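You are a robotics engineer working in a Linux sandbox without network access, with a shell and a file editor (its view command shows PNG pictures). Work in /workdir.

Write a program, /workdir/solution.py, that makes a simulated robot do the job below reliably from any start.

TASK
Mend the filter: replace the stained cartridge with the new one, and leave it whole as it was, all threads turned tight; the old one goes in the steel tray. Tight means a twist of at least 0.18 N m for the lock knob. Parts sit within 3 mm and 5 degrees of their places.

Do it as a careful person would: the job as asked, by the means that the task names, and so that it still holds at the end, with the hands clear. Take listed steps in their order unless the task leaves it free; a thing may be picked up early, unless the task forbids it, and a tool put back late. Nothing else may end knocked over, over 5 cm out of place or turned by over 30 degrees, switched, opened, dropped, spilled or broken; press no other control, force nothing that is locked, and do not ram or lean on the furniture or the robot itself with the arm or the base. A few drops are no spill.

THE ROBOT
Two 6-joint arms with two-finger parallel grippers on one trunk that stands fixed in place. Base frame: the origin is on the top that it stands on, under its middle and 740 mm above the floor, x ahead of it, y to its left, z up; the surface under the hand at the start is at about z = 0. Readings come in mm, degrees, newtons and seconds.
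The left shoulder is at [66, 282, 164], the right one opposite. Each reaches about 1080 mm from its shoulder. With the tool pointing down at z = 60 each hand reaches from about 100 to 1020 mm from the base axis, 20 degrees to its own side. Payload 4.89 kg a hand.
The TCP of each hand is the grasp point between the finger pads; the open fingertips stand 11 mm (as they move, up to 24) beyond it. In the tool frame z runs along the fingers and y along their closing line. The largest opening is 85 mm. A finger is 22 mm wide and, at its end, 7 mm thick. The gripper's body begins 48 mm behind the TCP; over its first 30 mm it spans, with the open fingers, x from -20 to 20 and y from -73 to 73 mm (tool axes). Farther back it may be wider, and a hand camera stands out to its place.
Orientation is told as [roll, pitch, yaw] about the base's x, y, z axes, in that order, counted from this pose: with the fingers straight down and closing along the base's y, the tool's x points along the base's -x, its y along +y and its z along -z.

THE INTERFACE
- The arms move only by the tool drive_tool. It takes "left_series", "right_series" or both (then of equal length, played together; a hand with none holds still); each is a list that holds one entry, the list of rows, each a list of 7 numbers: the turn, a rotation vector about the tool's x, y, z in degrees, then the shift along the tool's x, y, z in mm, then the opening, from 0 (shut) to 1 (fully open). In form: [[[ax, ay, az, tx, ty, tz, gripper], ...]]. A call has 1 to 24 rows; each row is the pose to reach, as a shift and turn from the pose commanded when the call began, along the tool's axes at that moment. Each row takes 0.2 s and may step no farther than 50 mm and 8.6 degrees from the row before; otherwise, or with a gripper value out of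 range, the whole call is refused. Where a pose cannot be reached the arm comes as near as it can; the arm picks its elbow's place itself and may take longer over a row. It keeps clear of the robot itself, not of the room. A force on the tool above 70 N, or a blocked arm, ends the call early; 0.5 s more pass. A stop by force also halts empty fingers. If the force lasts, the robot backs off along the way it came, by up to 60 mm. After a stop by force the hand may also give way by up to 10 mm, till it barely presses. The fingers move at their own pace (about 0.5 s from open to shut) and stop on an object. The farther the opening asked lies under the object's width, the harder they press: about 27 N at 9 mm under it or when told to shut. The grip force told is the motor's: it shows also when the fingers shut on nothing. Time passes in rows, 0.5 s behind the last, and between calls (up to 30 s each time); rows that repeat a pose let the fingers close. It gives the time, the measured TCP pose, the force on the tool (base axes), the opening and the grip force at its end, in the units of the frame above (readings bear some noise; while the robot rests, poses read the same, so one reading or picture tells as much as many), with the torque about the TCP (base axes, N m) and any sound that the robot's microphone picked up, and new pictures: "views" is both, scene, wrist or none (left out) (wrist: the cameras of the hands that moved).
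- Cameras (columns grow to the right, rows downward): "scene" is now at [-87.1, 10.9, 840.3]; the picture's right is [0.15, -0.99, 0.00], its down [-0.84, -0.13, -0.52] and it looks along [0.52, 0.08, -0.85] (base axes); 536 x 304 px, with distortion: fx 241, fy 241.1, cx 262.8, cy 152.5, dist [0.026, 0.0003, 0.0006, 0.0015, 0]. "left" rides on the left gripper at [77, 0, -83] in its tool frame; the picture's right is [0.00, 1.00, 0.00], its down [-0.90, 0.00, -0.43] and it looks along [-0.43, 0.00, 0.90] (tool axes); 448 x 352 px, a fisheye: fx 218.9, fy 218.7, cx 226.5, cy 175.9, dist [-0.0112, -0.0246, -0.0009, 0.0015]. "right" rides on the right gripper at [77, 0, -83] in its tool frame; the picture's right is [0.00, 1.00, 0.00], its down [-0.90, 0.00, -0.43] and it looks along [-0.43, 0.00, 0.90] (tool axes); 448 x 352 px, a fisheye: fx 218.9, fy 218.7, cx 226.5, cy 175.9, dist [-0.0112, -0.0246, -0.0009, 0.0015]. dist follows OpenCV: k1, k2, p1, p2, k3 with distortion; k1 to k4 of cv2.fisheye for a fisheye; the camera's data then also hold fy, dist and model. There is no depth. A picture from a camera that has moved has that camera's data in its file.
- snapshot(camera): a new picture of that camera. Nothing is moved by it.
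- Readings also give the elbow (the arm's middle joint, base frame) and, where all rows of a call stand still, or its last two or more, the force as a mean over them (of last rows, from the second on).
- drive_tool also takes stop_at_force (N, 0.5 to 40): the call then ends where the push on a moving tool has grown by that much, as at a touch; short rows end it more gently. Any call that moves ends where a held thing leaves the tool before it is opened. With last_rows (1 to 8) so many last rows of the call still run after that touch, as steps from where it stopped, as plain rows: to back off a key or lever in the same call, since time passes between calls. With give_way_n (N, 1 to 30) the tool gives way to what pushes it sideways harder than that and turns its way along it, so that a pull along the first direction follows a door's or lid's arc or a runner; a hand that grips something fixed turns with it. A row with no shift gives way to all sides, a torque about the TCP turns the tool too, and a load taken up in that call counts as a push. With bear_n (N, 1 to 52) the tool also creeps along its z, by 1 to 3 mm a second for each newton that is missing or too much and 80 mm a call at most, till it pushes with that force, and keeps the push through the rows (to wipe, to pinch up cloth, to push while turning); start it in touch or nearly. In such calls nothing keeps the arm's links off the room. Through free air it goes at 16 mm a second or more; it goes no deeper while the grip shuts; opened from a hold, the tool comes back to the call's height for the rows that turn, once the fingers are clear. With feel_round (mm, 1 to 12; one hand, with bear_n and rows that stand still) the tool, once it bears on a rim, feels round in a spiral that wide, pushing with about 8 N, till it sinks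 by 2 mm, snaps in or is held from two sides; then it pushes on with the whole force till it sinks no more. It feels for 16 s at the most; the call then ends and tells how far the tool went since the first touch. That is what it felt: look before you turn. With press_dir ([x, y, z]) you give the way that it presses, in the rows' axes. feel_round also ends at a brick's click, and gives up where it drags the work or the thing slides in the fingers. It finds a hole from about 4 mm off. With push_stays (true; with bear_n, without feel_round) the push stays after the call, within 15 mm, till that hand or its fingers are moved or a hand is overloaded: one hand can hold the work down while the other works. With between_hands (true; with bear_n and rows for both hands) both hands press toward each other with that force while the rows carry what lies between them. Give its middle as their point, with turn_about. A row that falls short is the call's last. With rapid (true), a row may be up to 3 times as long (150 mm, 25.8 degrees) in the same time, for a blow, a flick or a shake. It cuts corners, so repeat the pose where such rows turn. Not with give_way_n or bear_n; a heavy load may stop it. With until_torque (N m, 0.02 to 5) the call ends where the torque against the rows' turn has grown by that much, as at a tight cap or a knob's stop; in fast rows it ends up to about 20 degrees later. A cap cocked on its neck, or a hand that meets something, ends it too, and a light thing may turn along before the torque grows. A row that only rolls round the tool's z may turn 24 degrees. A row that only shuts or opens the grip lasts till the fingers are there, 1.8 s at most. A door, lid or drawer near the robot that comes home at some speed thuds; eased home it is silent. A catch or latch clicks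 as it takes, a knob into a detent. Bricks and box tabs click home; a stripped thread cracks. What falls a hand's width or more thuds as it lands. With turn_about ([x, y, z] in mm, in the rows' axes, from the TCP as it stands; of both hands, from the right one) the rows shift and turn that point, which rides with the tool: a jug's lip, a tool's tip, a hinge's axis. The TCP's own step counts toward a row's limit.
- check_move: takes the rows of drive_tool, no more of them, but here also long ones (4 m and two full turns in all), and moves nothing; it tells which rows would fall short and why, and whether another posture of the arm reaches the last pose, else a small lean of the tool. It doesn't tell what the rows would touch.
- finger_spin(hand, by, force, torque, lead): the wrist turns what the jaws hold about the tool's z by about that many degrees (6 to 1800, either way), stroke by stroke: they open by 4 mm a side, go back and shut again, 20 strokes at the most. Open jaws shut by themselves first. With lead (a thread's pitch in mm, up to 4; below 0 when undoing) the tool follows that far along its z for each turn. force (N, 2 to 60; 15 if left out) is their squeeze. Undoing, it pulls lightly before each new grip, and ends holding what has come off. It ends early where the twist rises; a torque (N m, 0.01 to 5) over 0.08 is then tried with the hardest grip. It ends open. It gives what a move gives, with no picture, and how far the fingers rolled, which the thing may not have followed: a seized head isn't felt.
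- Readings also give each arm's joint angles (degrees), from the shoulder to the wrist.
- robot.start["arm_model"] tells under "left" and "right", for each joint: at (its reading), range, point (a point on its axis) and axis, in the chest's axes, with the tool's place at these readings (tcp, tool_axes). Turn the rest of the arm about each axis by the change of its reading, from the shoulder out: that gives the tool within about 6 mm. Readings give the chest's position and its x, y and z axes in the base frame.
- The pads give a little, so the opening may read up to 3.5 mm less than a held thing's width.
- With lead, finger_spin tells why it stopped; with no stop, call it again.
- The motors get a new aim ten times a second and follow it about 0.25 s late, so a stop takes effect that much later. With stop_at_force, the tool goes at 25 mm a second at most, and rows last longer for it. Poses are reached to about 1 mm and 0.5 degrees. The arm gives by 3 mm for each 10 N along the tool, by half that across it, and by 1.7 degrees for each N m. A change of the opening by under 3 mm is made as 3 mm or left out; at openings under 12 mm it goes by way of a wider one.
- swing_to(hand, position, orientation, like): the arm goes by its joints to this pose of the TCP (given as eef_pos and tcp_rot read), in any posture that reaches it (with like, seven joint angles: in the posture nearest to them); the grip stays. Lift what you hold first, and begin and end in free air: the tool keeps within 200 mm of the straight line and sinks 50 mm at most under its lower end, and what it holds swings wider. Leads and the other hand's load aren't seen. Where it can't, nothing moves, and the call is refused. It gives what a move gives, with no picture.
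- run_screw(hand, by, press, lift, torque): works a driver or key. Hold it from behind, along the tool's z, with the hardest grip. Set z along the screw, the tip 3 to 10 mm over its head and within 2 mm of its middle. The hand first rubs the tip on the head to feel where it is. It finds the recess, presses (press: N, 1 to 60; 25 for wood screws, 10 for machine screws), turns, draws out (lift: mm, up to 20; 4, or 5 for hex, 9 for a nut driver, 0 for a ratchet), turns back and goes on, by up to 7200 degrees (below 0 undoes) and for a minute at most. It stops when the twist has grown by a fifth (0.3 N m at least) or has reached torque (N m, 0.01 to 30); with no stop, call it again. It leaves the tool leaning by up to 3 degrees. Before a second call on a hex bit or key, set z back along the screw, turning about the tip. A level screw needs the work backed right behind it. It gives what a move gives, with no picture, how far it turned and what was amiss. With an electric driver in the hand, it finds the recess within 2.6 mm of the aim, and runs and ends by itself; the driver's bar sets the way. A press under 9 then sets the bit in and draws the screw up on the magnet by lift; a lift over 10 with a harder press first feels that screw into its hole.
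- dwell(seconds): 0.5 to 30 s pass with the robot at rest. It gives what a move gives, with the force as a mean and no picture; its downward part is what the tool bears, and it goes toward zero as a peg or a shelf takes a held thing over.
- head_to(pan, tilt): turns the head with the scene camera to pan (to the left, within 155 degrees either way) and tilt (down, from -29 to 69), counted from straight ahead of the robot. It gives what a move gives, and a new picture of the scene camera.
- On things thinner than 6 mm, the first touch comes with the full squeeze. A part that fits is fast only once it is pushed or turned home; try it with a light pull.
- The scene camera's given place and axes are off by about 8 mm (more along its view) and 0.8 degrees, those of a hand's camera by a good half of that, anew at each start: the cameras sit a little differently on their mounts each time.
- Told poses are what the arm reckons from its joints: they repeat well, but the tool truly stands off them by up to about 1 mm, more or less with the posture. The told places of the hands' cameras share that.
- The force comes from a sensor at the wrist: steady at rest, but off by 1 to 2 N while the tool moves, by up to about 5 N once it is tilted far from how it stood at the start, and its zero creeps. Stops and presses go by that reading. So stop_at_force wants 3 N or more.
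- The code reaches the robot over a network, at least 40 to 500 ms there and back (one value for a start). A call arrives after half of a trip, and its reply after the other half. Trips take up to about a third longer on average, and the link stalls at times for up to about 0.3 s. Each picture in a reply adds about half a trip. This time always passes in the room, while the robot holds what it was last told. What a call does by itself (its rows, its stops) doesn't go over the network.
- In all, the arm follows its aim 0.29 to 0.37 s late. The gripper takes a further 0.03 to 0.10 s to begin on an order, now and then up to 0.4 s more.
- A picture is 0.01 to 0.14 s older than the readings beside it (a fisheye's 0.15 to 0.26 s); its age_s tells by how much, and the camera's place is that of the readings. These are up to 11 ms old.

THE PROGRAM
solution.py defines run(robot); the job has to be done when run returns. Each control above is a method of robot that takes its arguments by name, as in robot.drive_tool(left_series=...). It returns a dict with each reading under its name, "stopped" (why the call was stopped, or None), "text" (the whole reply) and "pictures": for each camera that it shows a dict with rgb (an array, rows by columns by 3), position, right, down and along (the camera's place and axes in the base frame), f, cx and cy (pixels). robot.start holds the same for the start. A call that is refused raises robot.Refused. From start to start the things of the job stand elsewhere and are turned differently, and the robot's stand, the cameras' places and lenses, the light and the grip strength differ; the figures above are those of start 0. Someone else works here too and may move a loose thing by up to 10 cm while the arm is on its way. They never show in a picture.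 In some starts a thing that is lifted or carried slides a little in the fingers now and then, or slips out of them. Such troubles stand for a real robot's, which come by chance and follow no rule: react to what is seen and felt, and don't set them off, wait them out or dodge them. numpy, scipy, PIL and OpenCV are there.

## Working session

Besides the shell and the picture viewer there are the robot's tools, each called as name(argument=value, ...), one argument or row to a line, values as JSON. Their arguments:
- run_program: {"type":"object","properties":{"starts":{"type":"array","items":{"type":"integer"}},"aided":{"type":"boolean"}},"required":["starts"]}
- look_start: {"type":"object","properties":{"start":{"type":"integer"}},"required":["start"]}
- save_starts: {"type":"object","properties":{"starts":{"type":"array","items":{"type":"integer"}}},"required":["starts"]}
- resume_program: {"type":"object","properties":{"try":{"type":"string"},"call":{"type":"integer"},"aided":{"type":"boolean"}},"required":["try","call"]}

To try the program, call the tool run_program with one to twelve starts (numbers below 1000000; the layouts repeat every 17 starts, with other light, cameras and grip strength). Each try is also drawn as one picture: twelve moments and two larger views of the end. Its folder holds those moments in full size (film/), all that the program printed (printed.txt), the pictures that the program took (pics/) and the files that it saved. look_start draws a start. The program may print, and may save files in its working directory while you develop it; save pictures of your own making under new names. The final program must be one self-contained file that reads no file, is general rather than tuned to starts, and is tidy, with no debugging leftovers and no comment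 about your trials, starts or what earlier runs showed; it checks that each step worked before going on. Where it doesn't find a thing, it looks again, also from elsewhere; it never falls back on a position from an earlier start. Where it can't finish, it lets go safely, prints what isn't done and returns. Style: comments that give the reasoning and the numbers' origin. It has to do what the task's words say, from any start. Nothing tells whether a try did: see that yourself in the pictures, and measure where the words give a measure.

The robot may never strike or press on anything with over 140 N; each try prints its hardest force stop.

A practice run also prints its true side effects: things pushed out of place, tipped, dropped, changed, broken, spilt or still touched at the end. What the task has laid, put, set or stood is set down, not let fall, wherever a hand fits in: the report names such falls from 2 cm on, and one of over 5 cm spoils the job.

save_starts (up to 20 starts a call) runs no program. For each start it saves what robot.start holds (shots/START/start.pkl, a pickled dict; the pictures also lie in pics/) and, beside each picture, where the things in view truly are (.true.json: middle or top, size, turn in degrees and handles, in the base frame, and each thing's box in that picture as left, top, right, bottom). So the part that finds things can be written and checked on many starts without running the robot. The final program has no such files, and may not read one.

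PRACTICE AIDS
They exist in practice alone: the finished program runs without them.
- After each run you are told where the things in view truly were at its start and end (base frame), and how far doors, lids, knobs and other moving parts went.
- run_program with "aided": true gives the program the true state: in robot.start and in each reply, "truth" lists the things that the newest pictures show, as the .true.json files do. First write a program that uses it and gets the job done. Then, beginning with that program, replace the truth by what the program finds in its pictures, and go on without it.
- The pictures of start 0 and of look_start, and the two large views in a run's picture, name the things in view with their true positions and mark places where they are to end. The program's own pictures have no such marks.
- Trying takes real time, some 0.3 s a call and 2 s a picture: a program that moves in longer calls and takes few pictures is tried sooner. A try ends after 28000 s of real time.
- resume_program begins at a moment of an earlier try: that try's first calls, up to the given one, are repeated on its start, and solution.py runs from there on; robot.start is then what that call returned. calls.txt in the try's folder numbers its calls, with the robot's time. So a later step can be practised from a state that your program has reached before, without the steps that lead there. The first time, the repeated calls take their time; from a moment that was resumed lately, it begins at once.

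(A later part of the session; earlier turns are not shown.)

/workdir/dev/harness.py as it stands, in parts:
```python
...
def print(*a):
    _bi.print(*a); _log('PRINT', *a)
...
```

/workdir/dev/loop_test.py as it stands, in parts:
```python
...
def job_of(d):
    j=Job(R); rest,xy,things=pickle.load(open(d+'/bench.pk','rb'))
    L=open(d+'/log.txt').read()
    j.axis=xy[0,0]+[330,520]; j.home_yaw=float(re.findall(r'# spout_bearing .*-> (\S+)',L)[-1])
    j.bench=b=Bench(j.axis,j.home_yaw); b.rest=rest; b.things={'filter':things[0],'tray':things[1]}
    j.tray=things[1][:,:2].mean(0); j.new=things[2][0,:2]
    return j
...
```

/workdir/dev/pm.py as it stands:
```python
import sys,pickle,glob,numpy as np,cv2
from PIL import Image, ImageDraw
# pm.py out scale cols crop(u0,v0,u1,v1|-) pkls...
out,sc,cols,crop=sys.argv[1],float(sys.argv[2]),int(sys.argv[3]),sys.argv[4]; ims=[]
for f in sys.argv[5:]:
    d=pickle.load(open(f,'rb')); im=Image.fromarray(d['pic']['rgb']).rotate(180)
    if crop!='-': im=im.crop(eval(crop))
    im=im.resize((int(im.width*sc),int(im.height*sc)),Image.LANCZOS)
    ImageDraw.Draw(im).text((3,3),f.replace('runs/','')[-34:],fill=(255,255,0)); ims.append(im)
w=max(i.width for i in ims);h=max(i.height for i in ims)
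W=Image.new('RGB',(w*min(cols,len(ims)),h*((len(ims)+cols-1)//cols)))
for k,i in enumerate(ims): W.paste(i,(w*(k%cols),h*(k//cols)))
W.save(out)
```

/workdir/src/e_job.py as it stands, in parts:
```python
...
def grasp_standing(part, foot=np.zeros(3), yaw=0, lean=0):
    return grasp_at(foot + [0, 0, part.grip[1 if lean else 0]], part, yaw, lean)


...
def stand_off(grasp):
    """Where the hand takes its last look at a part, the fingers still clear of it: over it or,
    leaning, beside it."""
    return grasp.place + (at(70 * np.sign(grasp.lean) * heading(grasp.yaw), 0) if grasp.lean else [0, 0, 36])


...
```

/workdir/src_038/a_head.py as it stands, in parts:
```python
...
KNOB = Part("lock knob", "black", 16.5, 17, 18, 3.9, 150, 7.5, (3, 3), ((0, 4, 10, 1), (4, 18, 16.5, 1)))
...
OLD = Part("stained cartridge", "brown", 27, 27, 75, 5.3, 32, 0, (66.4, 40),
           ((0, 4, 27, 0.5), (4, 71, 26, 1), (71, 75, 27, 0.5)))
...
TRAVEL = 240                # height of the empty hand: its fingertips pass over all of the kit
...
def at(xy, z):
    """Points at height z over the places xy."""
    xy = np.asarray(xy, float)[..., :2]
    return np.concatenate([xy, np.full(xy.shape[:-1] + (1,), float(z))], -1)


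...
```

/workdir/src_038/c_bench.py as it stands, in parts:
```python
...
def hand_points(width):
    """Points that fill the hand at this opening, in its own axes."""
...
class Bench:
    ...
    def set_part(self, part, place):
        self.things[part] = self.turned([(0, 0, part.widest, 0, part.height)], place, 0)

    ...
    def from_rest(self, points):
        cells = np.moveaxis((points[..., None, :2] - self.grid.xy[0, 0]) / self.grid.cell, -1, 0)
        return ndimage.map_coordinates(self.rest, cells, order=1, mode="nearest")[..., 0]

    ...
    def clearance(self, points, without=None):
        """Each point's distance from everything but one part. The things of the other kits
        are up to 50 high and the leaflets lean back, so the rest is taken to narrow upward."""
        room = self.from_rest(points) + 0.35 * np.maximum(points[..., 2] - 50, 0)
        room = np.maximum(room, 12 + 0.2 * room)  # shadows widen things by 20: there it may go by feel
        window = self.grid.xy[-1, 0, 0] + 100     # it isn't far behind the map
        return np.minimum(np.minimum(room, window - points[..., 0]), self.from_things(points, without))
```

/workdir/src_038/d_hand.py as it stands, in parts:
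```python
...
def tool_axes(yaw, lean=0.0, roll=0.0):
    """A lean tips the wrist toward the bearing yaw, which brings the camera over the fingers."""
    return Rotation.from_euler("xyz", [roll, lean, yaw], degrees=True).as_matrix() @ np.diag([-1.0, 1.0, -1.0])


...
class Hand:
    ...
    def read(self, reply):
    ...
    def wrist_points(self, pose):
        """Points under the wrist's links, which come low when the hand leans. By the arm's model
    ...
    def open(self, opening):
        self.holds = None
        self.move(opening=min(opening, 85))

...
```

run_program(
  starts=[120,91,94,88,90,92],
  aided=true,
)

```text
start 120: the program ran to its end; ended at 1815 s after 878 calls; force stops 0; side effects: none; picture: runs/041_start120/film.png
truly, at the start (base frame, mm): new cartridge middle [207.0, 19.0, 38.0], turned 9.0 degrees; filter housing middle [355.0, 70.0, 87.0], turned -90.0 degrees; lock knob middle [355.0, 70.0, 159.0], turned -90.0 degrees; stained cartridge middle [355.0, 70.0, 70.0], turned -90.0 degrees; filter scrap top [339.0, 294.0, 4.0], turned -83.0 degrees; leaflet middle [569.0, 208.0, 133.0], turned -93.0 degrees; cup peg middle [385.0, 600.0, 48.0], turned 90.0 degrees; cup peg middle [385.0, 675.0, 48.0], turned 90.0 degrees; cup peg middle [320.0, 600.0, 48.0], turned 90.0 degrees
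truly, at the end (base frame, mm): new cartridge middle [355.0, 70.0, 70.0], turned -6.0 degrees; filter housing middle [356.0, 70.0, 87.0], turned -158.0 degrees; lock knob middle [276.0, 44.0, 9.0], turned -65.0 degrees; stained cartridge middle [336.0, 294.0, 42.0], turned -90.0 degrees; filter scrap top [339.0, 294.0, 4.0], turned -83.0 degrees; steel tray middle [339.0, 294.0, 14.0], turned -83.0 degrees; leaflet middle [569.0, 208.0, 133.0], turned -93.0 degrees; leaflet middle [614.0, -520.0, 133.0], turned -90.0 degrees; cucumber piece middle [306.0, -305.0, 21.0], turned -90.0 degrees; cucumber piece middle [244.0, -305.0, 21.0], turned -90.0 degrees; bamboo board middle [275.0, -305.0, 5.0], turned -90.0 degrees; enamel dish middle [415.0, -305.0, 25.0], turned -90.0 degrees
Trying again: TEST toppled at [ 284. -105.    0.] toward -30.
  found housing [ 206. -114.   39.] [ 0.8 -0.6  0. ] TRUE [204.0, -112.0, 39.0] tilt 90
  found housing [ 205. -146.   39.] [ 1.  -0.1 -0. ] TRUE [202.0, -144.0, 39.0] tilt 90
  found housing [ 225. -113.   63.] None TRUE [225.0, -112.0, 63.0] tilt 0
Trying again: TEST toppled at [244. -65.   0.] toward -30.
  found housing [178. -66.  39.] [ 0.9 -0.4  0. ] TRUE [177.0, -64.0, 39.0] tilt 90
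  found housing [ 267. -113.   63.] None TRUE [267.0, -112.0, 63.0] tilt 0
Trying again: the lock knob slipped out of the fingers.
  found lock knob [ 287. -116.    9.] None TRUE [287.0, -116.0, 9.0] tilt 180
Trying again: the lock knob slipped out of the fingers.
  found lock knob [277.  44.   9.] None TRUE [276.0, 44.0, 9.0] tilt 180
Trying again: the lock knob can't be gripped as it stands.
  found lock knob [277.  44.   9.] None TRUE [276.0, 44.0, 9.0] tilt 180
Trying again: the lock knob can't be gripped as it stands.
  found lock knob [276.  44.   9.] None TRUE [276.0, 44.0, 9.0] tilt 180
Trying again: the lock knob can't be gripped as it stands.
  found lock knob [276.  43.   9.] None TRUE [276.0, 44.0, 9.0] tilt 180
Trying again: the lock knob can't be gripped as it stands.
  found lock knob [276.  44.   9.] None TRUE [276.0, 44.0, 9.0] tilt 180
Trying again: the lock knob can't be gripped as it stands.
  found lock knob [277.  44.   9.] None TRUE [276.0, 44.0, 9.0] tilt 180
Trying again: the lock knob can't be gripped as it stands.
Stopped: it keeps going amiss. Not done: screw the lock knob tight.

start 91: the program ran to its end; ended at 1028 s after 496 calls; force stops 0; side effects: none; picture: runs/041_start91/film.png
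truly, at the start (base frame, mm): new cartridge middle [427.0, -35.0, 38.0], turned 107.0 degrees; filter housing middle [355.0, 70.0, 87.0], turned -90.0 degrees; lock knob middle [355.0, 70.0, 159.0], turned -90.0 degrees; stained cartridge middle [355.0, 70.0, 70.0], turned -90.0 degrees; filter scrap top [278.0, 292.0, 4.0], turned -83.0 degrees; leaflet middle [603.0, 120.0, 133.0], turned -89.0 degrees; enamel dish middle [415.0, -305.0, 25.0], turned -90.0 degrees
truly, at the end (base frame, mm): new cartridge middle [355.0, 69.0, 70.0], turned -163.0 degrees; filter housing middle [355.0, 70.0, 87.0], turned 112.0 degrees; lock knob middle [355.0, 70.0, 159.0], turned -75.0 degrees; stained cartridge middle [276.0, 295.0, 42.0], turned -90.0 degrees; filter scrap top [278.0, 292.0, 4.0], turned -83.0 degrees; leaflet middle [603.0, 120.0, 133.0], turned -89.0 degrees; steel tray middle [278.0, 292.0, 14.0], turned -83.0 degrees; leaflet middle [614.0, -520.0, 133.0], turned -90.0 degrees; enamel dish middle [415.0, -305.0, 25.0], turned -90.0 degrees; press frame middle [395.0, -520.0, 62.0], turned -90.0 degrees; cucumber piece middle [306.0, -305.0, 21.0], turned -90.0 degrees; yoke bar middle [260.0, -520.0, 8.0], turned -90.0 degrees; cucumber piece middle [244.0, -305.0, 21.0], turned -90.0 degrees; bamboo board middle [275.0, -305.0, 5.0], turned -90.0 degrees
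Trying again: TEST toppled at [214. 130.   0.] toward 60.
  found housing [174.  79.  39.] [0.5 0.9 0. ] TRUE [174.0, 77.0, 39.0] tilt 90
  found housing [175. 124.  63.] None TRUE [175.0, 124.0, 63.0] tilt 0
Trying again: TEST toppled at [254. -70.   0.] toward -30.
  found housing [183. -65.  39.] [ 0.9 -0.4  0. ] TRUE [182.0, -64.0, 39.0] tilt 90
  found housing [ 278. -104.   63.] None TRUE [278.0, -104.0, 63.0] tilt 0
Done: the filter is whole and tight, with the new cartridge in it and the old one in the tray.

start 94: the program ran to its end; ended at 1261 s after 536 calls; force stops 0; side effects: none; picture: runs/041_start94/film.png
truly, at the start (base frame, mm): new cartridge middle [440.0, -77.0, 38.0], turned -98.0 degrees; filter housing middle [355.0, 70.0, 87.0], turned -90.0 degrees; lock knob middle [355.0, 70.0, 159.0], turned -90.0 degrees; stained cartridge middle [355.0, 70.0, 70.0], turned -90.0 degrees; filter scrap top [213.0, 180.0, 4.0], turned -116.0 degrees; leaflet middle [591.0, 184.0, 133.0], turned -87.0 degrees; enamel dish middle [415.0, -305.0, 25.0], turned -90.0 degrees; cucumber piece middle [306.0, -305.0, 21.0], turned -90.0 degrees
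truly, at the end (base frame, mm): new cartridge middle [355.0, 70.0, 70.0], turned -172.0 degrees; filter housing middle [354.0, 70.0, 87.0], turned 47.0 degrees; lock knob middle [355.0, 70.0, 159.0], turned -133.0 degrees; stained cartridge middle [209.0, 181.0, 42.0], turned -90.0 degrees; filter scrap top [209.0, 175.0, 4.0], turned -119.0 degrees; steel tray middle [209.0, 175.0, 14.0], turned -119.0 degrees; leaflet middle [591.0, 184.0, 133.0], turned -87.0 degrees; leaflet middle [614.0, -520.0, 133.0], turned -90.0 degrees; enamel dish middle [415.0, -305.0, 25.0], turned -90.0 degrees; press frame middle [395.0, -520.0, 62.0], turned -90.0 degrees; cucumber piece middle [306.0, -305.0, 21.0], turned -90.0 degrees; cucumber piece middle [244.0, -305.0, 21.0], turned -90.0 degrees
Trying again: TEST toppled at [359. 304.   0.] toward 60.
  found housing [326. 267.  39.] [0.5 0.9 0. ] TRUE [326.0, 265.0, 39.0] tilt 90
  found housing [315. 328.  63.] None TRUE [315.0, 328.0, 63.0] tilt 0
Trying again: TEST toppled at [359. 294.   0.] toward 60.
  found housing [349. 244.  39.] [0.7 0.7 0. ] TRUE [347.0, 241.0, 39.0] tilt 90
  found housing [331. 390.  39.] [-0.4 -0.9  0. ] TRUE [331.0, 390.0, 38.0] tilt 90
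  found housing [301. 305.  63.] None TRUE [301.0, 305.0, 63.0] tilt 0
Done: the filter is whole and tight, with the new cartridge in it and the old one in the tray.

start 88: the program ran to its end; ended at 1308 s after 552 calls; force stops 0; side effects: none; picture: runs/041_start88/film.png
truly, at the start (base frame, mm): new cartridge middle [309.0, 360.0, 38.0], turned 13.0 degrees; filter housing middle [355.0, 570.0, 87.0], turned -90.0 degrees; lock knob middle [355.0, 570.0, 159.0], turned -90.0 degrees; stained cartridge middle [355.0, 570.0, 70.0], turned -90.0 degrees; filter scrap top [227.0, 651.0, 4.0], turned -94.0 degrees; press frame middle [395.0, -20.0, 62.0], turned -90.0 degrees; enamel dish middle [415.0, 195.0, 25.0], turned -90.0 degrees; cucumber piece middle [306.0, 195.0, 21.0], turned -90.0 degrees; leaflet middle [614.0, -20.0, 133.0], turned -90.0 degrees; leaflet middle [606.0, 493.0, 133.0], turned -91.0 degrees; cucumber piece middle [244.0, 195.0, 21.0], turned -90.0 degrees; yoke bar middle [260.0, -20.0, 8.0], turned -90.0 degrees; bamboo board middle [275.0, 195.0, 5.0], turned -90.0 degrees
truly, at the end (base frame, mm): new cartridge middle [355.0, 570.0, 70.0], turned 14.0 degrees; filter housing middle [356.0, 570.0, 87.0], turned -74.0 degrees; lock knob middle [355.0, 570.0, 159.0], turned 175.0 degrees; stained cartridge middle [223.0, 653.0, 42.0], turned -90.0 degrees; filter scrap top [227.0, 651.0, 4.0], turned -94.0 degrees; steel tray middle [227.0, 651.0, 14.0], turned -94.0 degrees; leaflet middle [606.0, 493.0, 133.0], turned -91.0 degrees; press frame middle [395.0, -20.0, 62.0], turned -90.0 degrees; enamel dish middle [415.0, 195.0, 25.0], turned -90.0 degrees; cucumber piece middle [306.0,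 195.0, 21.0], turned -90.0 degrees; leaflet middle [614.0, -20.0, 133.0], turned -90.0 degrees; cucumber piece middle [244.0, 195.0, 21.0], turned -90.0 degrees; yoke bar middle [260.0, -20.0, 8.0], turned -90.0 degrees; bamboo board middle [275.0, 195.0, 5.0], turned -90.0 degrees
Trying again: TEST toppled at [324. 819.   0.] toward -30.
  found housing [286. 840.  39.] [ 0.8 -0.6  0. ] TRUE [284.0, 842.0, 39.0] tilt 90
  found housing [306. 857.  39.] [-1.  0.  0.] TRUE [307.0, 858.0, 39.0] tilt 90
  found housing [262. 865.  63.] None TRUE [262.0, 866.0, 63.0] tilt 0
Trying again: TEST toppled at [324. 819.   0.] toward -30.
  found housing [240. 812.  39.] [ 0.9 -0.5  0. ] TRUE [239.0, 813.0, 39.0] tilt 90
  found housing [275. 890.  63.] None TRUE [275.0, 890.0, 63.0] tilt 0
Done: the filter is whole and tight, with the new cartridge in it and the old one in the tray.

start 90: the program ran to its end; ended at 1295 s after 661 calls; force stops 0; side effects: none; picture: runs/041_start90/film.png
truly, at the start (base frame, mm): new cartridge middle [218.0, 384.0, 38.0], turned -166.0 degrees; filter housing middle [305.0, 520.0, 87.0], turned -90.0 degrees; lock knob middle [305.0, 520.0, 159.0], turned -90.0 degrees; stained cartridge middle [305.0, 520.0, 70.0], turned -90.0 degrees; filter scrap top [227.0, 688.0, 4.0], turned -106.0 degrees; leaflet middle [564.0, -70.0, 133.0], turned -90.0 degrees; leaflet middle [528.0, 583.0, 133.0], turned -81.0 degrees; enamel dish middle [365.0, 145.0, 25.0], turned -90.0 degrees; press frame middle [345.0, -70.0, 62.0], turned -90.0 degrees
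truly, at the end (base frame, mm): new cartridge middle [305.0, 520.0, 70.0], turned 179.0 degrees; filter housing middle [305.0, 520.0, 87.0], turned 138.0 degrees; lock knob middle [305.0, 520.0, 159.0], turned -176.0 degrees; stained cartridge middle [229.0, 688.0, 42.0], turned -90.0 degrees; filter scrap top [227.0, 688.0, 4.0], turned -106.0 degrees; leaflet middle [528.0, 583.0, 133.0], turned -81.0 degrees; steel tray middle [227.0, 688.0, 14.0], turned -106.0 degrees; leaflet middle [564.0, -70.0, 133.0], turned -90.0 degrees; enamel dish middle [365.0, 145.0, 25.0], turned -90.0 degrees; press frame middle [345.0, -70.0, 62.0], turned -90.0 degrees; cucumber piece middle [256.0, 145.0, 21.0], turned -90.0 degrees; cucumber piece middle [194.0, 145.0, 21.0], turned -90.0 degrees
Trying again: TEST toppled at [109. 845.   0.] toward -30.
  found housing [ 56. 853.  39.] [ 0.9 -0.5  0. ] TRUE [55.0, 854.0, 39.0] tilt 90
  found housing [ 89. 805.  39.] [0.9 0.5 0. ] TRUE [88.0, 804.0, 39.0] tilt 90
  found housing [ 67. 868.  63.] None TRUE [68.0, 868.0, 63.0] tilt 0
Trying again: TEST toppled at [344. 340.   0.] toward -30.
  found housing [273. 357.  39.] [ 0.9 -0.5  0. ] TRUE [272.0, 358.0, 39.0] tilt 90
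  found housing [406. 270.  63.] None TRUE [406.0, 270.0, 63.0] tilt 0
Done: the filter is whole and tight, with the new cartridge in it and the old one in the tray.

start 92: the program ran to its end; ended at 486 s after 159 calls; force stops 0; side effects: none; picture: runs/041_start92/film.png
truly, at the start (base frame, mm): new cartridge middle [299.0, 299.0, 38.0], turned -179.0 degrees; filter housing middle [305.0, 470.0, 87.0], turned -90.0 degrees; sealing collar middle [305.0, 470.0, 116.0], turned -90.0 degrees; lock knob middle [305.0, 470.0, 159.0], turned -90.0 degrees; stained cartridge middle [305.0, 470.0, 70.0], turned -90.0 degrees; filter scrap top [250.0, 659.0, 4.0], turned -92.0 degrees; chopstick cup middle [180.0, 1070.0, 40.0], turned -90.0 degrees; cup peg middle [270.0, 1075.0, 48.0], turned 90.0 degrees; cup peg middle [335.0, 1075.0, 48.0], turned 90.0 degrees; cup peg middle [270.0, 1000.0, 48.0], turned 90.0 degrees; cup divider middle [150.0, 985.0, 47.0], turned -90.0 degrees; scourer dish middle [80.0, 1075.0, 14.0], turned 90.0 degrees; cup peg middle [335.0, 1000.0, 48.0], turned 90.0 degrees; leaflet middle [564.0, -120.0, 133.0], turned -90.0 degrees; enamel dish middle [365.0, 95.0, 25.0], turned -90.0 degrees; leaflet middle [514.0, 1280.0, 133.0], turned -90.0 degrees
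truly, at the end (base frame, mm): new cartridge middle [299.0, 299.0, 38.0], turned -179.0 degrees; filter housing middle [305.0, 470.0, 87.0], turned -90.0 degrees; stained cartridge middle [305.0, 470.0, 70.0], turned -90.0 degrees; filter scrap top [250.0, 659.0, 4.0], turned -92.0 degrees; leaflet middle [564.0, -120.0, 133.0], turned -90.0 degrees; enamel dish middle [365.0, 95.0, 25.0], turned -90.0 degrees; cucumber piece middle [256.0, 95.0, 21.0], turned -90.0 degrees; cucumber piece middle [194.0, 95.0, 21.0], turned -90.0 degrees; bamboo board middle [225.0, 95.0, 5.0], turned -90.0 degrees; press frame middle [345.0, -120.0, 62.0], turned -90.0 degrees; leaflet middle [512.0, 425.0, 133.0], turned -88.0 degrees
Trying again: the lock knob slipped out of the fingers.
Stopped: the fallen lock knob is nowhere that the hand can get at it. Not done: take off the lock knob; take off the housing; check the camera on the housing; take off the sealing collar; put the stained cartridge in the steel tray; put in the new cartridge; press on the sealing collar; put on the housing; screw the lock knob tight.
```

```bash
cd /workdir; n=$(grep -n "found lock knob \[277.  44" runs/041_start120/log.txt | head -1 | cut -d: -f1); sed -n "$((n)),$((n+44))p" runs/041_start120/log.txt | grep -v "find_upright\|can_reach" | cut -c1-200; echo ======; n=$(grep -n "knob slipped" runs/041_start92/log.txt | head -1 | cut -d: -f1); sed -n "$((n-3)),$((n))p" runs/041_start92/log.txt | cut -c1-260; grep "PIC" runs/041_start92/log.txt | tail -22 | cut -c1-150
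```

```text
PRINT   found lock knob [277.  44.   9.] None TRUE [276.0, 44.0, 9.0] tilt 180
   # note [lock knob [276.64  44.23   9.  ]] -> None
   # plan [lock knob [276.64  44.23   0.  ] 0] -> Pose([276.64  44.23  26.  ],12,0,55)
 548 recover/stand_up/on_its_head/travel t=1078.8 p=[276.3, 43.8, 240.0] r=[-0.2, 0.0, 11.7] F=[0.2, 0.6, -0.4] M=0.02 w=24.5   
 549 recover/stand_up/on_its_head/touch/lower t=1087.5 p=[277.3, 44.0, 49.7] r=[-0.2, -0.2, 11.6] F=[-0.2, 0.4, 0.9] M=0.03 w=24.5 TOUCH  
 550 recover/stand_up/on_its_head t=1089.2 p=[276.8, 44.1, 241.0] r=[-0.4, -0.1, 11.6] F=[0.5, 0.6, -0.5] M=0.01 w=24.5   
   ## on_its_head [lock knob] TRUE [276.0, 44.0, 9.0] tilt 180 False
 551 install/pick/locate/look_from/travel t=1090.0 p=[276.7, 44.3, 258.0] r=[-0.3, 0.0, 11.6] F=[0.4, 1.0, -0.4] M=0.0 w=24.5   
 552 install/pick/locate/look_from/travel t=1091.1 p=[276.7, 44.2, 258.2] r=[-0.3, 0.0, -0.1] F=[0.4, 0.4, -0.4] M=0.01 w=85.0   
 553 install/pick/locate/look_from/look/picture t=1092.0 p=[276.7, 44.2, 258.2] r=[-0.3, 0.0, 0.0] F=[0.2, 0.6, -0.5] M=0.0 w=85.0   
   PIC 74_install-pick-locate new:[355, 70, 70] filter:[355, 70, 87] lock:[276, 44, 9]/tilt180 stained:[336, 294, 42] steel:[339, 294, 14]
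   # note [lock knob [274.14  43.23]] -> None
   # plan [lock knob [274.14  43.23   0.  ] 0] -> None
   # plan [lock knob [274.14  43.23   0.  ] 30 42 55] -> None
   # plan [lock knob [274.14  43.23   0.  ] 0 20 30 42] -> Pose([274.14  43.23  26.  ],12,0,55)
 556 install/pick/close_in/approach/come_to/travel t=1101.8 p=[273.9, 43.3, 240.2] r=[-0.2, 0.1, 11.9] F=[0.9, 0.5, -0.2] M=0.01 w=55.3   
 557 install/pick/close_in/approach/come_to/lower t=1109.7 p=[274.0, 43.1, 62.3] r=[-0.2, 0.1, 11.8] F=[0.2, 0.3, -0.3] M=0.03 w=55.3   
 558 install/pick/close_in/approach/look/picture t=1110.6 p=[274.0, 43.3, 62.2] r=[-0.2, 0.1, 11.8] F=[0.4, 0.3, -0.3] M=0.02 w=55.3   
   PIC 75_install-pick-close_in-approach new:[355, 70, 70] filter:[355, 70, 87] lock:[276, 44, 9]/tilt180 stained:[336, 294, 42] steel:[339, 294, 14]
   # fit_hole [lock knob [274.14  43.23] 18.00] -> [276.25  44.16]
 559 install/pick/close_in t=1111.7 p=[276.2, 43.7, 61.9] r=[-0.2, 0.1, 11.8] F=[0.2, 0.6, -0.8] M=0.02 w=55.3   
 560 install/pick/close_in t=1113.3 p=[276.0, 43.8, 49.7] r=[-0.1, -0.1, 11.8] F=[0.2, 0.4, 0.4] M=0.01 w=55.3 TOUCH  
 561 install/pick/close_in/back_off t=1114.2 p=[276.6, 45.2, 62.5] r=[-0.2, 0.0, 11.8] F=[0.5, 0.3, -0.9] M=0.01 w=55.3   
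 562 install/pick/close_in/back_off t=1115.7 p=[276.1, 44.5, 240.1] r=[-0.3, 0.0, 11.8] F=[-0.1, 0.3, -0.5] M=-0.01 w=55.3   
   ## close_in [lock knob Pose([274.14  43.23  26.  ],12,0,55)] -0.29 False
 563 install/pick/locate/look_from/travel t=1116.6 p=[275.9, 44.7, 258.0] r=[-0.2, 0.0, 11.8] F=[0.1, 0.2, -0.2] M=0.01 w=55.3   
 564 install/pick/locate/look_from/travel t=1117.7 p=[274.1, 44.0, 257.9] r=[-0.2, 0.0, 0.0] F=[0.6, 0.7, -0.4] M=0.01 w=85.0   
 565 install/pick/locate/look_from/look/picture t=1118.5 p=[274.2, 44.0, 257.9] r=[-0.2, 0.0, 0.0] F=[0.6, 0.7, -0.6] M=0.01 w=85.0   
   PIC 76_install-pick-locate new:[355, 70, 70] filter:[355, 70, 87] lock:[276, 44, 9]/tilt180 stained:[336, 294, 42] steel:[339, 294, 14]
   # note [lock knob [274.64  43.73]] -> None
   # plan [lock knob [274.64  43.73   0.  ] 0] -> None
   # plan [lock knob [274.64  43.73   0.  ] 30 42 55] -> None
   # plan [lock knob [274.64  43.73   0.  ] 0 20 30 42] -> Pose([274.64  43.73  26.  ],12,0,55)
 568 install/pick/close_in/approach/come_to/travel t=1128.5 p=[274.4, 44.1, 240.3] r=[-0.1, 0.1, 11.8] F=[0.1, 0.8, -0.2] M=0.01 w=55.3   
 569 install/pick/close_in/approach/come_to/lower t=1136.4 p=[274.8, 43.4, 61.3] r=[-0.1, 0.1, 11.7] F=[0.6, 0.2, -0.1] M=0.03 w=55.3   
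 570 install/pick/close_in/approach/look/picture t=1137.3 p=[274.8, 43.3, 61.6] r=[-0.2, 0.1, 11.7] F=[0.3, 0.1, -0.5] M=0.02 w=55.3   
   PIC 77_install-pick-close_in-approach new:[355, 70, 70] filter:[355, 70, 87] lock:[276, 44, 9]/tilt180 stained:[336, 294, 42] steel:[339, 294, 14]
======
  88 remove/park/set_down/plan/choose/can_reach every row is in reach
   # plan [lock knob [104.45 765.37   0.  ] 0.00] -> Pose([104.45 765.37  26.  ],63,0,55)
  89 remove/park/set_down/put/travel t=179.7 p=[103.8, 765.8, 208.2] r=[0.0, -0.1, 62.8] F=[0.7, -0.1, -0.1] M=-0.01 w=0.0 stopped in row 18 (left hand): the held thing left the tool; the commanded pose is now the measured one ['heard: thud'] HELD lock [-106.8
PRINT Trying again: the lock knob slipped out of the fingers.
   PIC 10_survey new:[299, 299, 38] filter:[305, 470, 87] lock:[305, 470, 159] stained:[305, 470, 70] steel:[250, 659, 14]
   PIC 11_survey new:[299, 299, 38] filter:[305, 470, 87] lock:[305, 470, 159] stained:[305, 470, 70] steel:[250, 659, 14]
   PIC 12_ecover-stand_up-_search-search new:[299, 299, 38] filter:[305, 470, 87] sealing:[305, 470, 116] lock:[-38, 628, 9]/tilt180 stained:[305, 470
   PIC 13_ecover-stand_up-_search-search new:[299, 299, 38] filter:[305, 470, 87] lock:[-38, 628, 9]/tilt180 stained:[305, 470, 70] steel:[250, 659, 1
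   PIC 14_ecover-stand_up-_search-search new:[299, 299, 38] filter:[305, 470, 87] lock:[-38, 628, 9]/tilt180 stained:[305, 470, 70]
   PIC 15_ecover-stand_up-_search-search new:[299, 299, 38] filter:[305, 470, 87] lock:[-38, 628, 9]/tilt180 stained:[305, 470, 70]
   PIC 16_ecover-stand_up-_search-search new:[299, 299, 38] filter:[305, 470, 87] lock:[-38, 628, 9]/tilt180 stained:[305, 470, 70]
   PIC 17_ecover-stand_up-_search-search new:[299, 299, 38] filter:[305, 470, 87] lock:[-38, 628, 9]/tilt180 stained:[305, 470, 70] steel:[250, 659, 1
   PIC 18__up-_search-search-close_views new:[299, 299, 38] filter:[305, 470, 87] lock:[-38, 628, 9]/tilt180 stained:[305, 470, 70]
   PIC 19__up-_search-search-close_views new:[299, 299, 38] filter:[305, 470, 87] lock:[-38, 628, 9]/tilt180 stained:[305, 470, 70]
   PIC 20__up-_search-search-close_views new:[299, 299, 38] filter:[305, 470, 87] lock:[-38, 628, 9]/tilt180 stained:[305, 470, 70]
   PIC 21__up-_search-search-close_views new:[299, 299, 38] filter:[305, 470, 87] lock:[-38, 628, 9]/tilt180 stained:[305, 470, 70]
   PIC 22__up-_search-search-close_views new:[299, 299, 38] filter:[305, 470, 87] lock:[-38, 628, 9]/tilt180 stained:[305, 470, 70]
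   PIC 23_ecover-stand_up-_search-search new:[299, 299, 38] filter:[305, 470, 87] lock:[-38, 628, 9]/tilt180 stained:[305, 470, 70] steel:[250, 659, 1
   PIC 24_ecover-stand_up-_search-search new:[299, 299, 38] filter:[305, 470, 87] lock:[-38, 628, 9]/tilt180 stained:[305, 470, 70] steel:[250, 659, 1
   PIC 25__up-_search-search-close_views new:[299, 299, 38] filter:[305, 470, 87] lock:[-38, 628, 9]/tilt180 stained:[305, 470, 70] steel:[250, 659, 1
   PIC 26_ecover-stand_up-_search-search new:[299, 299, 38] filter:[305, 470, 87] lock:[-38, 628, 9]/tilt180 stained:[305, 470, 70] steel:[250, 659, 1
   PIC 27__up-_search-search-close_views new:[299, 299, 38] filter:[305, 470, 87] lock:[-38, 628, 9]/tilt180 stained:[305, 470, 70]
   PIC 28__up-_search-search-close_views new:[299, 299, 38] filter:[305, 470, 87] lock:[-38, 628, 9]/tilt180 stained:[305, 470, 70]
   PIC 29__up-_search-search-close_views new:[299, 299, 38] filter:[305, 470, 87] lock:[-38, 628, 9]/tilt180 stained:[305, 470, 70]
   PIC 30_ecover-stand_up-_search-search new:[299, 299, 38] filter:[305, 470, 87] lock:[-38, 628, 9]/tilt180 stained:[305, 470, 70]
   PIC 31_ecover-stand_up-_search-search new:[299, 299, 38] filter:[305, 470, 87] lock:[-38, 628, 9]/tilt180 stained:[305, 470, 70]
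```

View /workdir/runs/041_start92/film.png

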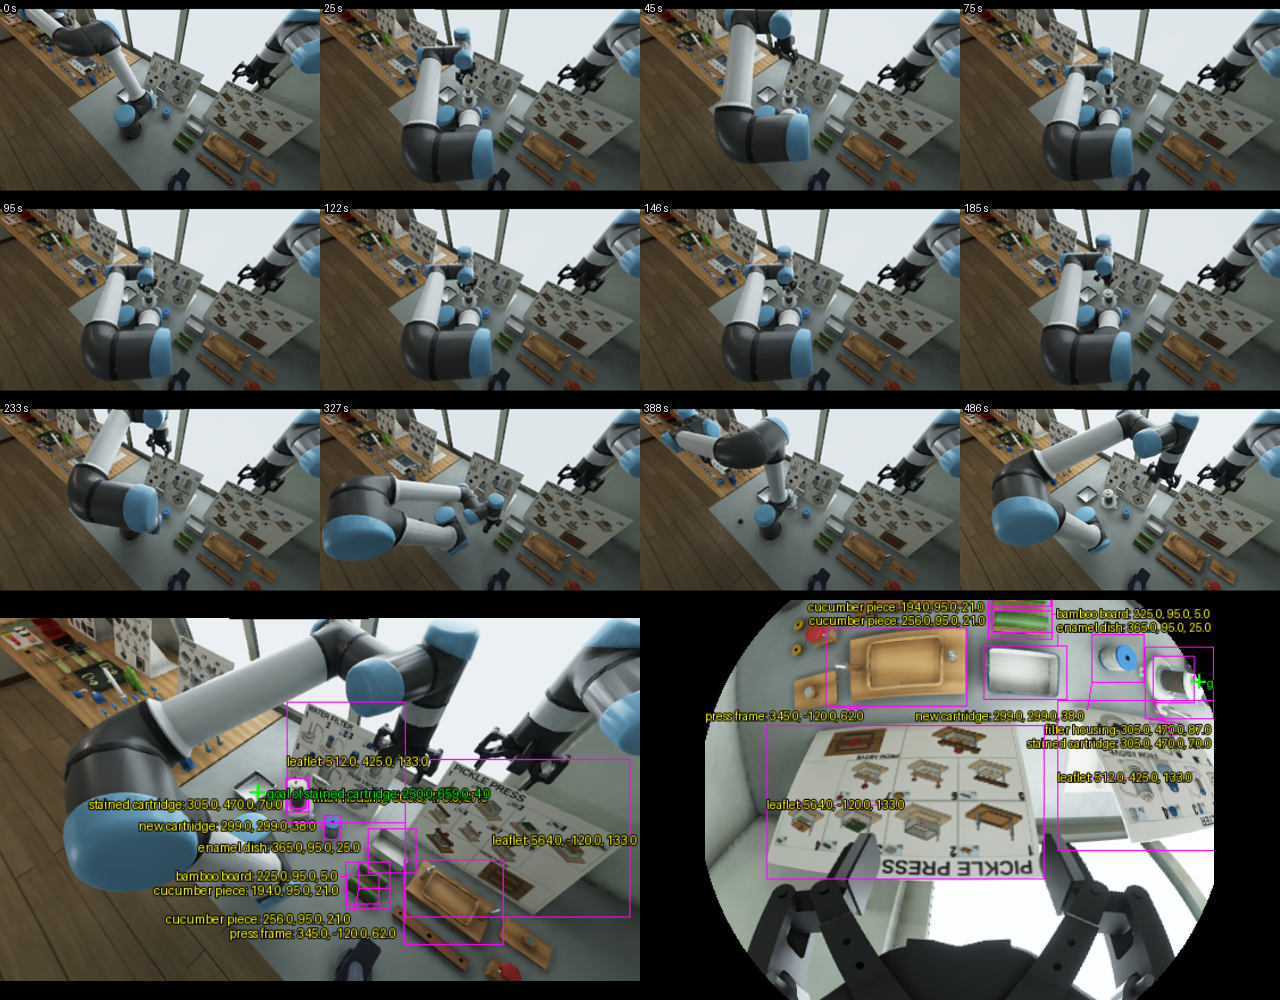

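```bash
cd /workdir && grep -n "find_upright\|fit_hole\|find_lying\|PIC" runs/041_start92/log.txt | sed -n '/PIC 12_/,/PIC 20_/p' | cut -c1-190 | sed 's/new:.*//' | head -30; echo; n=$(grep -n "PIC 74_" runs/041_start120/log.txt | cut -d: -f1); sed -n "$n,$((n+9))p" runs/041_start120/log.txt | cut -c1-200; cat > /tmp/t.py <<'E'
import sys; sys.argv=['x','src','none']
src=open('/workdir/dev/loop_test.py').read().split("if __name__")[0]; exec(src)
j=job_of('runs/041_start120'); j.bench.set_part(OLD,np.array([335.,292])); foot=np.array([276.,44,0])
def room(pose):
    hand=j.hand
    body = hand_points(pose.opening) @ tool_axes(pose.yaw, pose.lean).T
    if pose.lean: body = np.vstack([body, hand.wrist_points(pose) - pose.place])
    way = [at(stand_off(pose), TRAVEL), stand_off(pose), pose.place]
    swept = np.vstack([np.linspace(*way[:2], 7), np.linspace(*way[1:], 3)[1:]])[:, None] + body
    return j.bench.clearance(swept).min()
for lean in (0,20,30,42,55):
    print(lean,[int(room(grasp_standing(KNOB,foot,y,lean))) for y in range(0,360,15)])
j=job_of('runs/041_start92'); b=j.bench
print('92 rest', b.from_rest(np.array([[-38.,628],[-20,628],[0,628],[30,628],[60,700],[0,750]])))
im=np.clip(b.rest*2+100,0,255).astype(np.uint8)[::-1,::-1]
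from PIL import Image; Image.fromarray(im).resize((im.shape[1]*3,im.shape[0]*3)).save('/tmp/a.png')
E
python /tmp/t.py; python dev/pm.py /tmp/b.png 0.8 3 - runs/041_start92/1[2-7]_*.pkl
```

```text
132:   PIC 12_ecover-stand_up-_search-search 
133:   # find_upright [lock knob [ 27.79 763.97] 260] -> [[0.81 [-35.71 629.97]] [0.39 [-137.71  581.97]] [0.33 [-127.21  917.97]] [0.30 [-133.21  937.47]]]
134:   # find_lying [[] lock knob <901>] -> [0.43 [202.86 914.39  16.5 ] [ 0.28 -0.96  0.  ]]
138:   PIC 13_ecover-stand_up-_search-search 
139:   # find_upright [lock knob [348.49 687.07] 260] -> [[0.38 [455.99 556.07]] [0.36 [502.49 500.57]]]
140:   # find_lying [[] lock knob <445>] -> [0.46 [403.41 499.43  16.5 ] [-0.97 -0.22  0.  ]]
143:   PIC 14_ecover-stand_up-_search-search 
144:   # find_upright [lock knob [347.29 467.87] 260] -> [[0.45 [501.29 462.87]] [0.40 [468.29 591.87]] [0.37 [502.79 560.37]] [0.34 [460.79 287.37]]]
145:   # find_lying [[] lock knob <329>] -> [0.74 [266.36 321.73  16.5 ] [ 0.85 -0.53  0.  ]]
146:   # find_lying [[] lock knob <310>] -> [0.48 [211.86 582.68  16.5 ] [0.42 0.91 0.  ]]
149:   PIC 15_ecover-stand_up-_search-search 
150:   # find_upright [lock knob [346.69 248.07] 260] -> [[0.34 [449.69 304.57]]]
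151:   # find_lying [[] lock knob <279>] -> [0.75 [398.44 138.45  16.5 ] [-0.94 -0.33  0.  ]]
152:   # find_lying [[] lock knob <264>] -> [0.40 [446.37 502.63  16.5 ] [ 0.55 -0.83  0.  ]]
155:   PIC 16_ecover-stand_up-_search-search 
156:   # find_upright [lock knob [207.99 268.07] 260] -> [[0.40 [174.49 116.07]] [0.37 [174.49  95.07]] [0.37 [465.49 297.57]] [0.32 [174.49  66.57]]]
157:   # find_lying [[] lock knob <307>] -> [0.45 [266.69 302.83  16.5 ] [ 0.97 -0.23  0.  ]]
160:   PIC 17_ecover-stand_up-_search-search 
161:   # find_upright [lock knob [246.79 476.57] 260] -> [[0.44 [108.29 468.57]] [0.40 [ 48.29 338.07]] [0.38 [ 63.29 474.57]] [0.37 [468.29 597.57]]]
162:   # find_lying [[] lock knob <512>] -> [0.76 [262.85 314.01  16.5 ] [ 1.   -0.07  0.  ]]
163:   # find_lying [[] lock knob <491>] -> [0.75 [178.12 271.19  16.5 ] [0.96 0.28 0.  ]]
167:   PIC 18__up-_search-search-close_views 
171:   PIC 19__up-_search-search-close_views 
176:   PIC 20__up-_search-search-close_views 

   PIC 74_install-pick-locate new:[355, 70, 70] filter:[355, 70, 87] lock:[276, 44, 9]/tilt180 stained:[336, 294, 42] steel:[339, 294, 14]
   # find_upright [lock knob [276.64  44.23] 130] -> [[0.84 [274.14  43.23]] [0.33 [289.14  56.73]]]
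   # note [lock knob [274.14  43.23]] -> None
   # plan [lock knob [274.14  43.23   0.  ] 0] -> None
 554 install/pick/plan/choose/can_reach left hand would fall short: row 14 (row 14: the arm would meet the robot's body; short by 40.0 mm and 0.0 degr
   # plan [lock knob [274.14  43.23   0.  ] 30 42 55] -> None
 555 install/pick/plan/choose/can_reach every row is in reach
   # plan [lock knob [274.14  43.23   0.  ] 0 20 30 42] -> Pose([274.14  43.23  26.  ],12,0,55)
 556 install/pick/close_in/approach/come_to/travel t=1101.8 p=[273.9, 43.3, 240.2] r=[-0.2, 0.1, 11.9] F=[0.9, 0.5, -0.2] M=0.01 w=55.3   
 557 install/pick/close_in/approach/come_to/lower t=1109.7 p=[274.0, 43.1, 62.3] r=[-0.2, 0.1, 11.8] F=[0.2, 0.3, -0.3] M=0.03 w=55.3   
0 [3, 3, 2, 0, 0, 0, 0, 0, 0, 0, 0, 0, 0, 0, 0, 0, 0, 0, 0, 0, 0, 0, 0, 0]
20 [0, 0, 0, 0, 0, 0, 0, 0, 0, 0, 0, 0, 0, 0, 0, 0, 0, 0, 0, 0, 0, 0, 0, 0]
30 [0, 0, 0, 0, 0, 0, 0, 0, 0, 0, 0, 0, 0, 0, 0, 0, 0, 0, 0, 0, 0, 0, 0, 0]
42 [0, 0, 0, 0, 0, 0, 0, 0, 0, 0, 0, 0, 0, 8, 3, 0, 0, 0, 0, 0, 0, 0, 0, 0]
55 [-9, -11, -8, 0, 0, 0, 0, -1, -5, -4, 0, 0, 4, 6, 7, 0, 0, 0, 0, 0, 0, 0, 0, -5]
92 rest [-35. -30. -10.  17.  41.  -9.]
```

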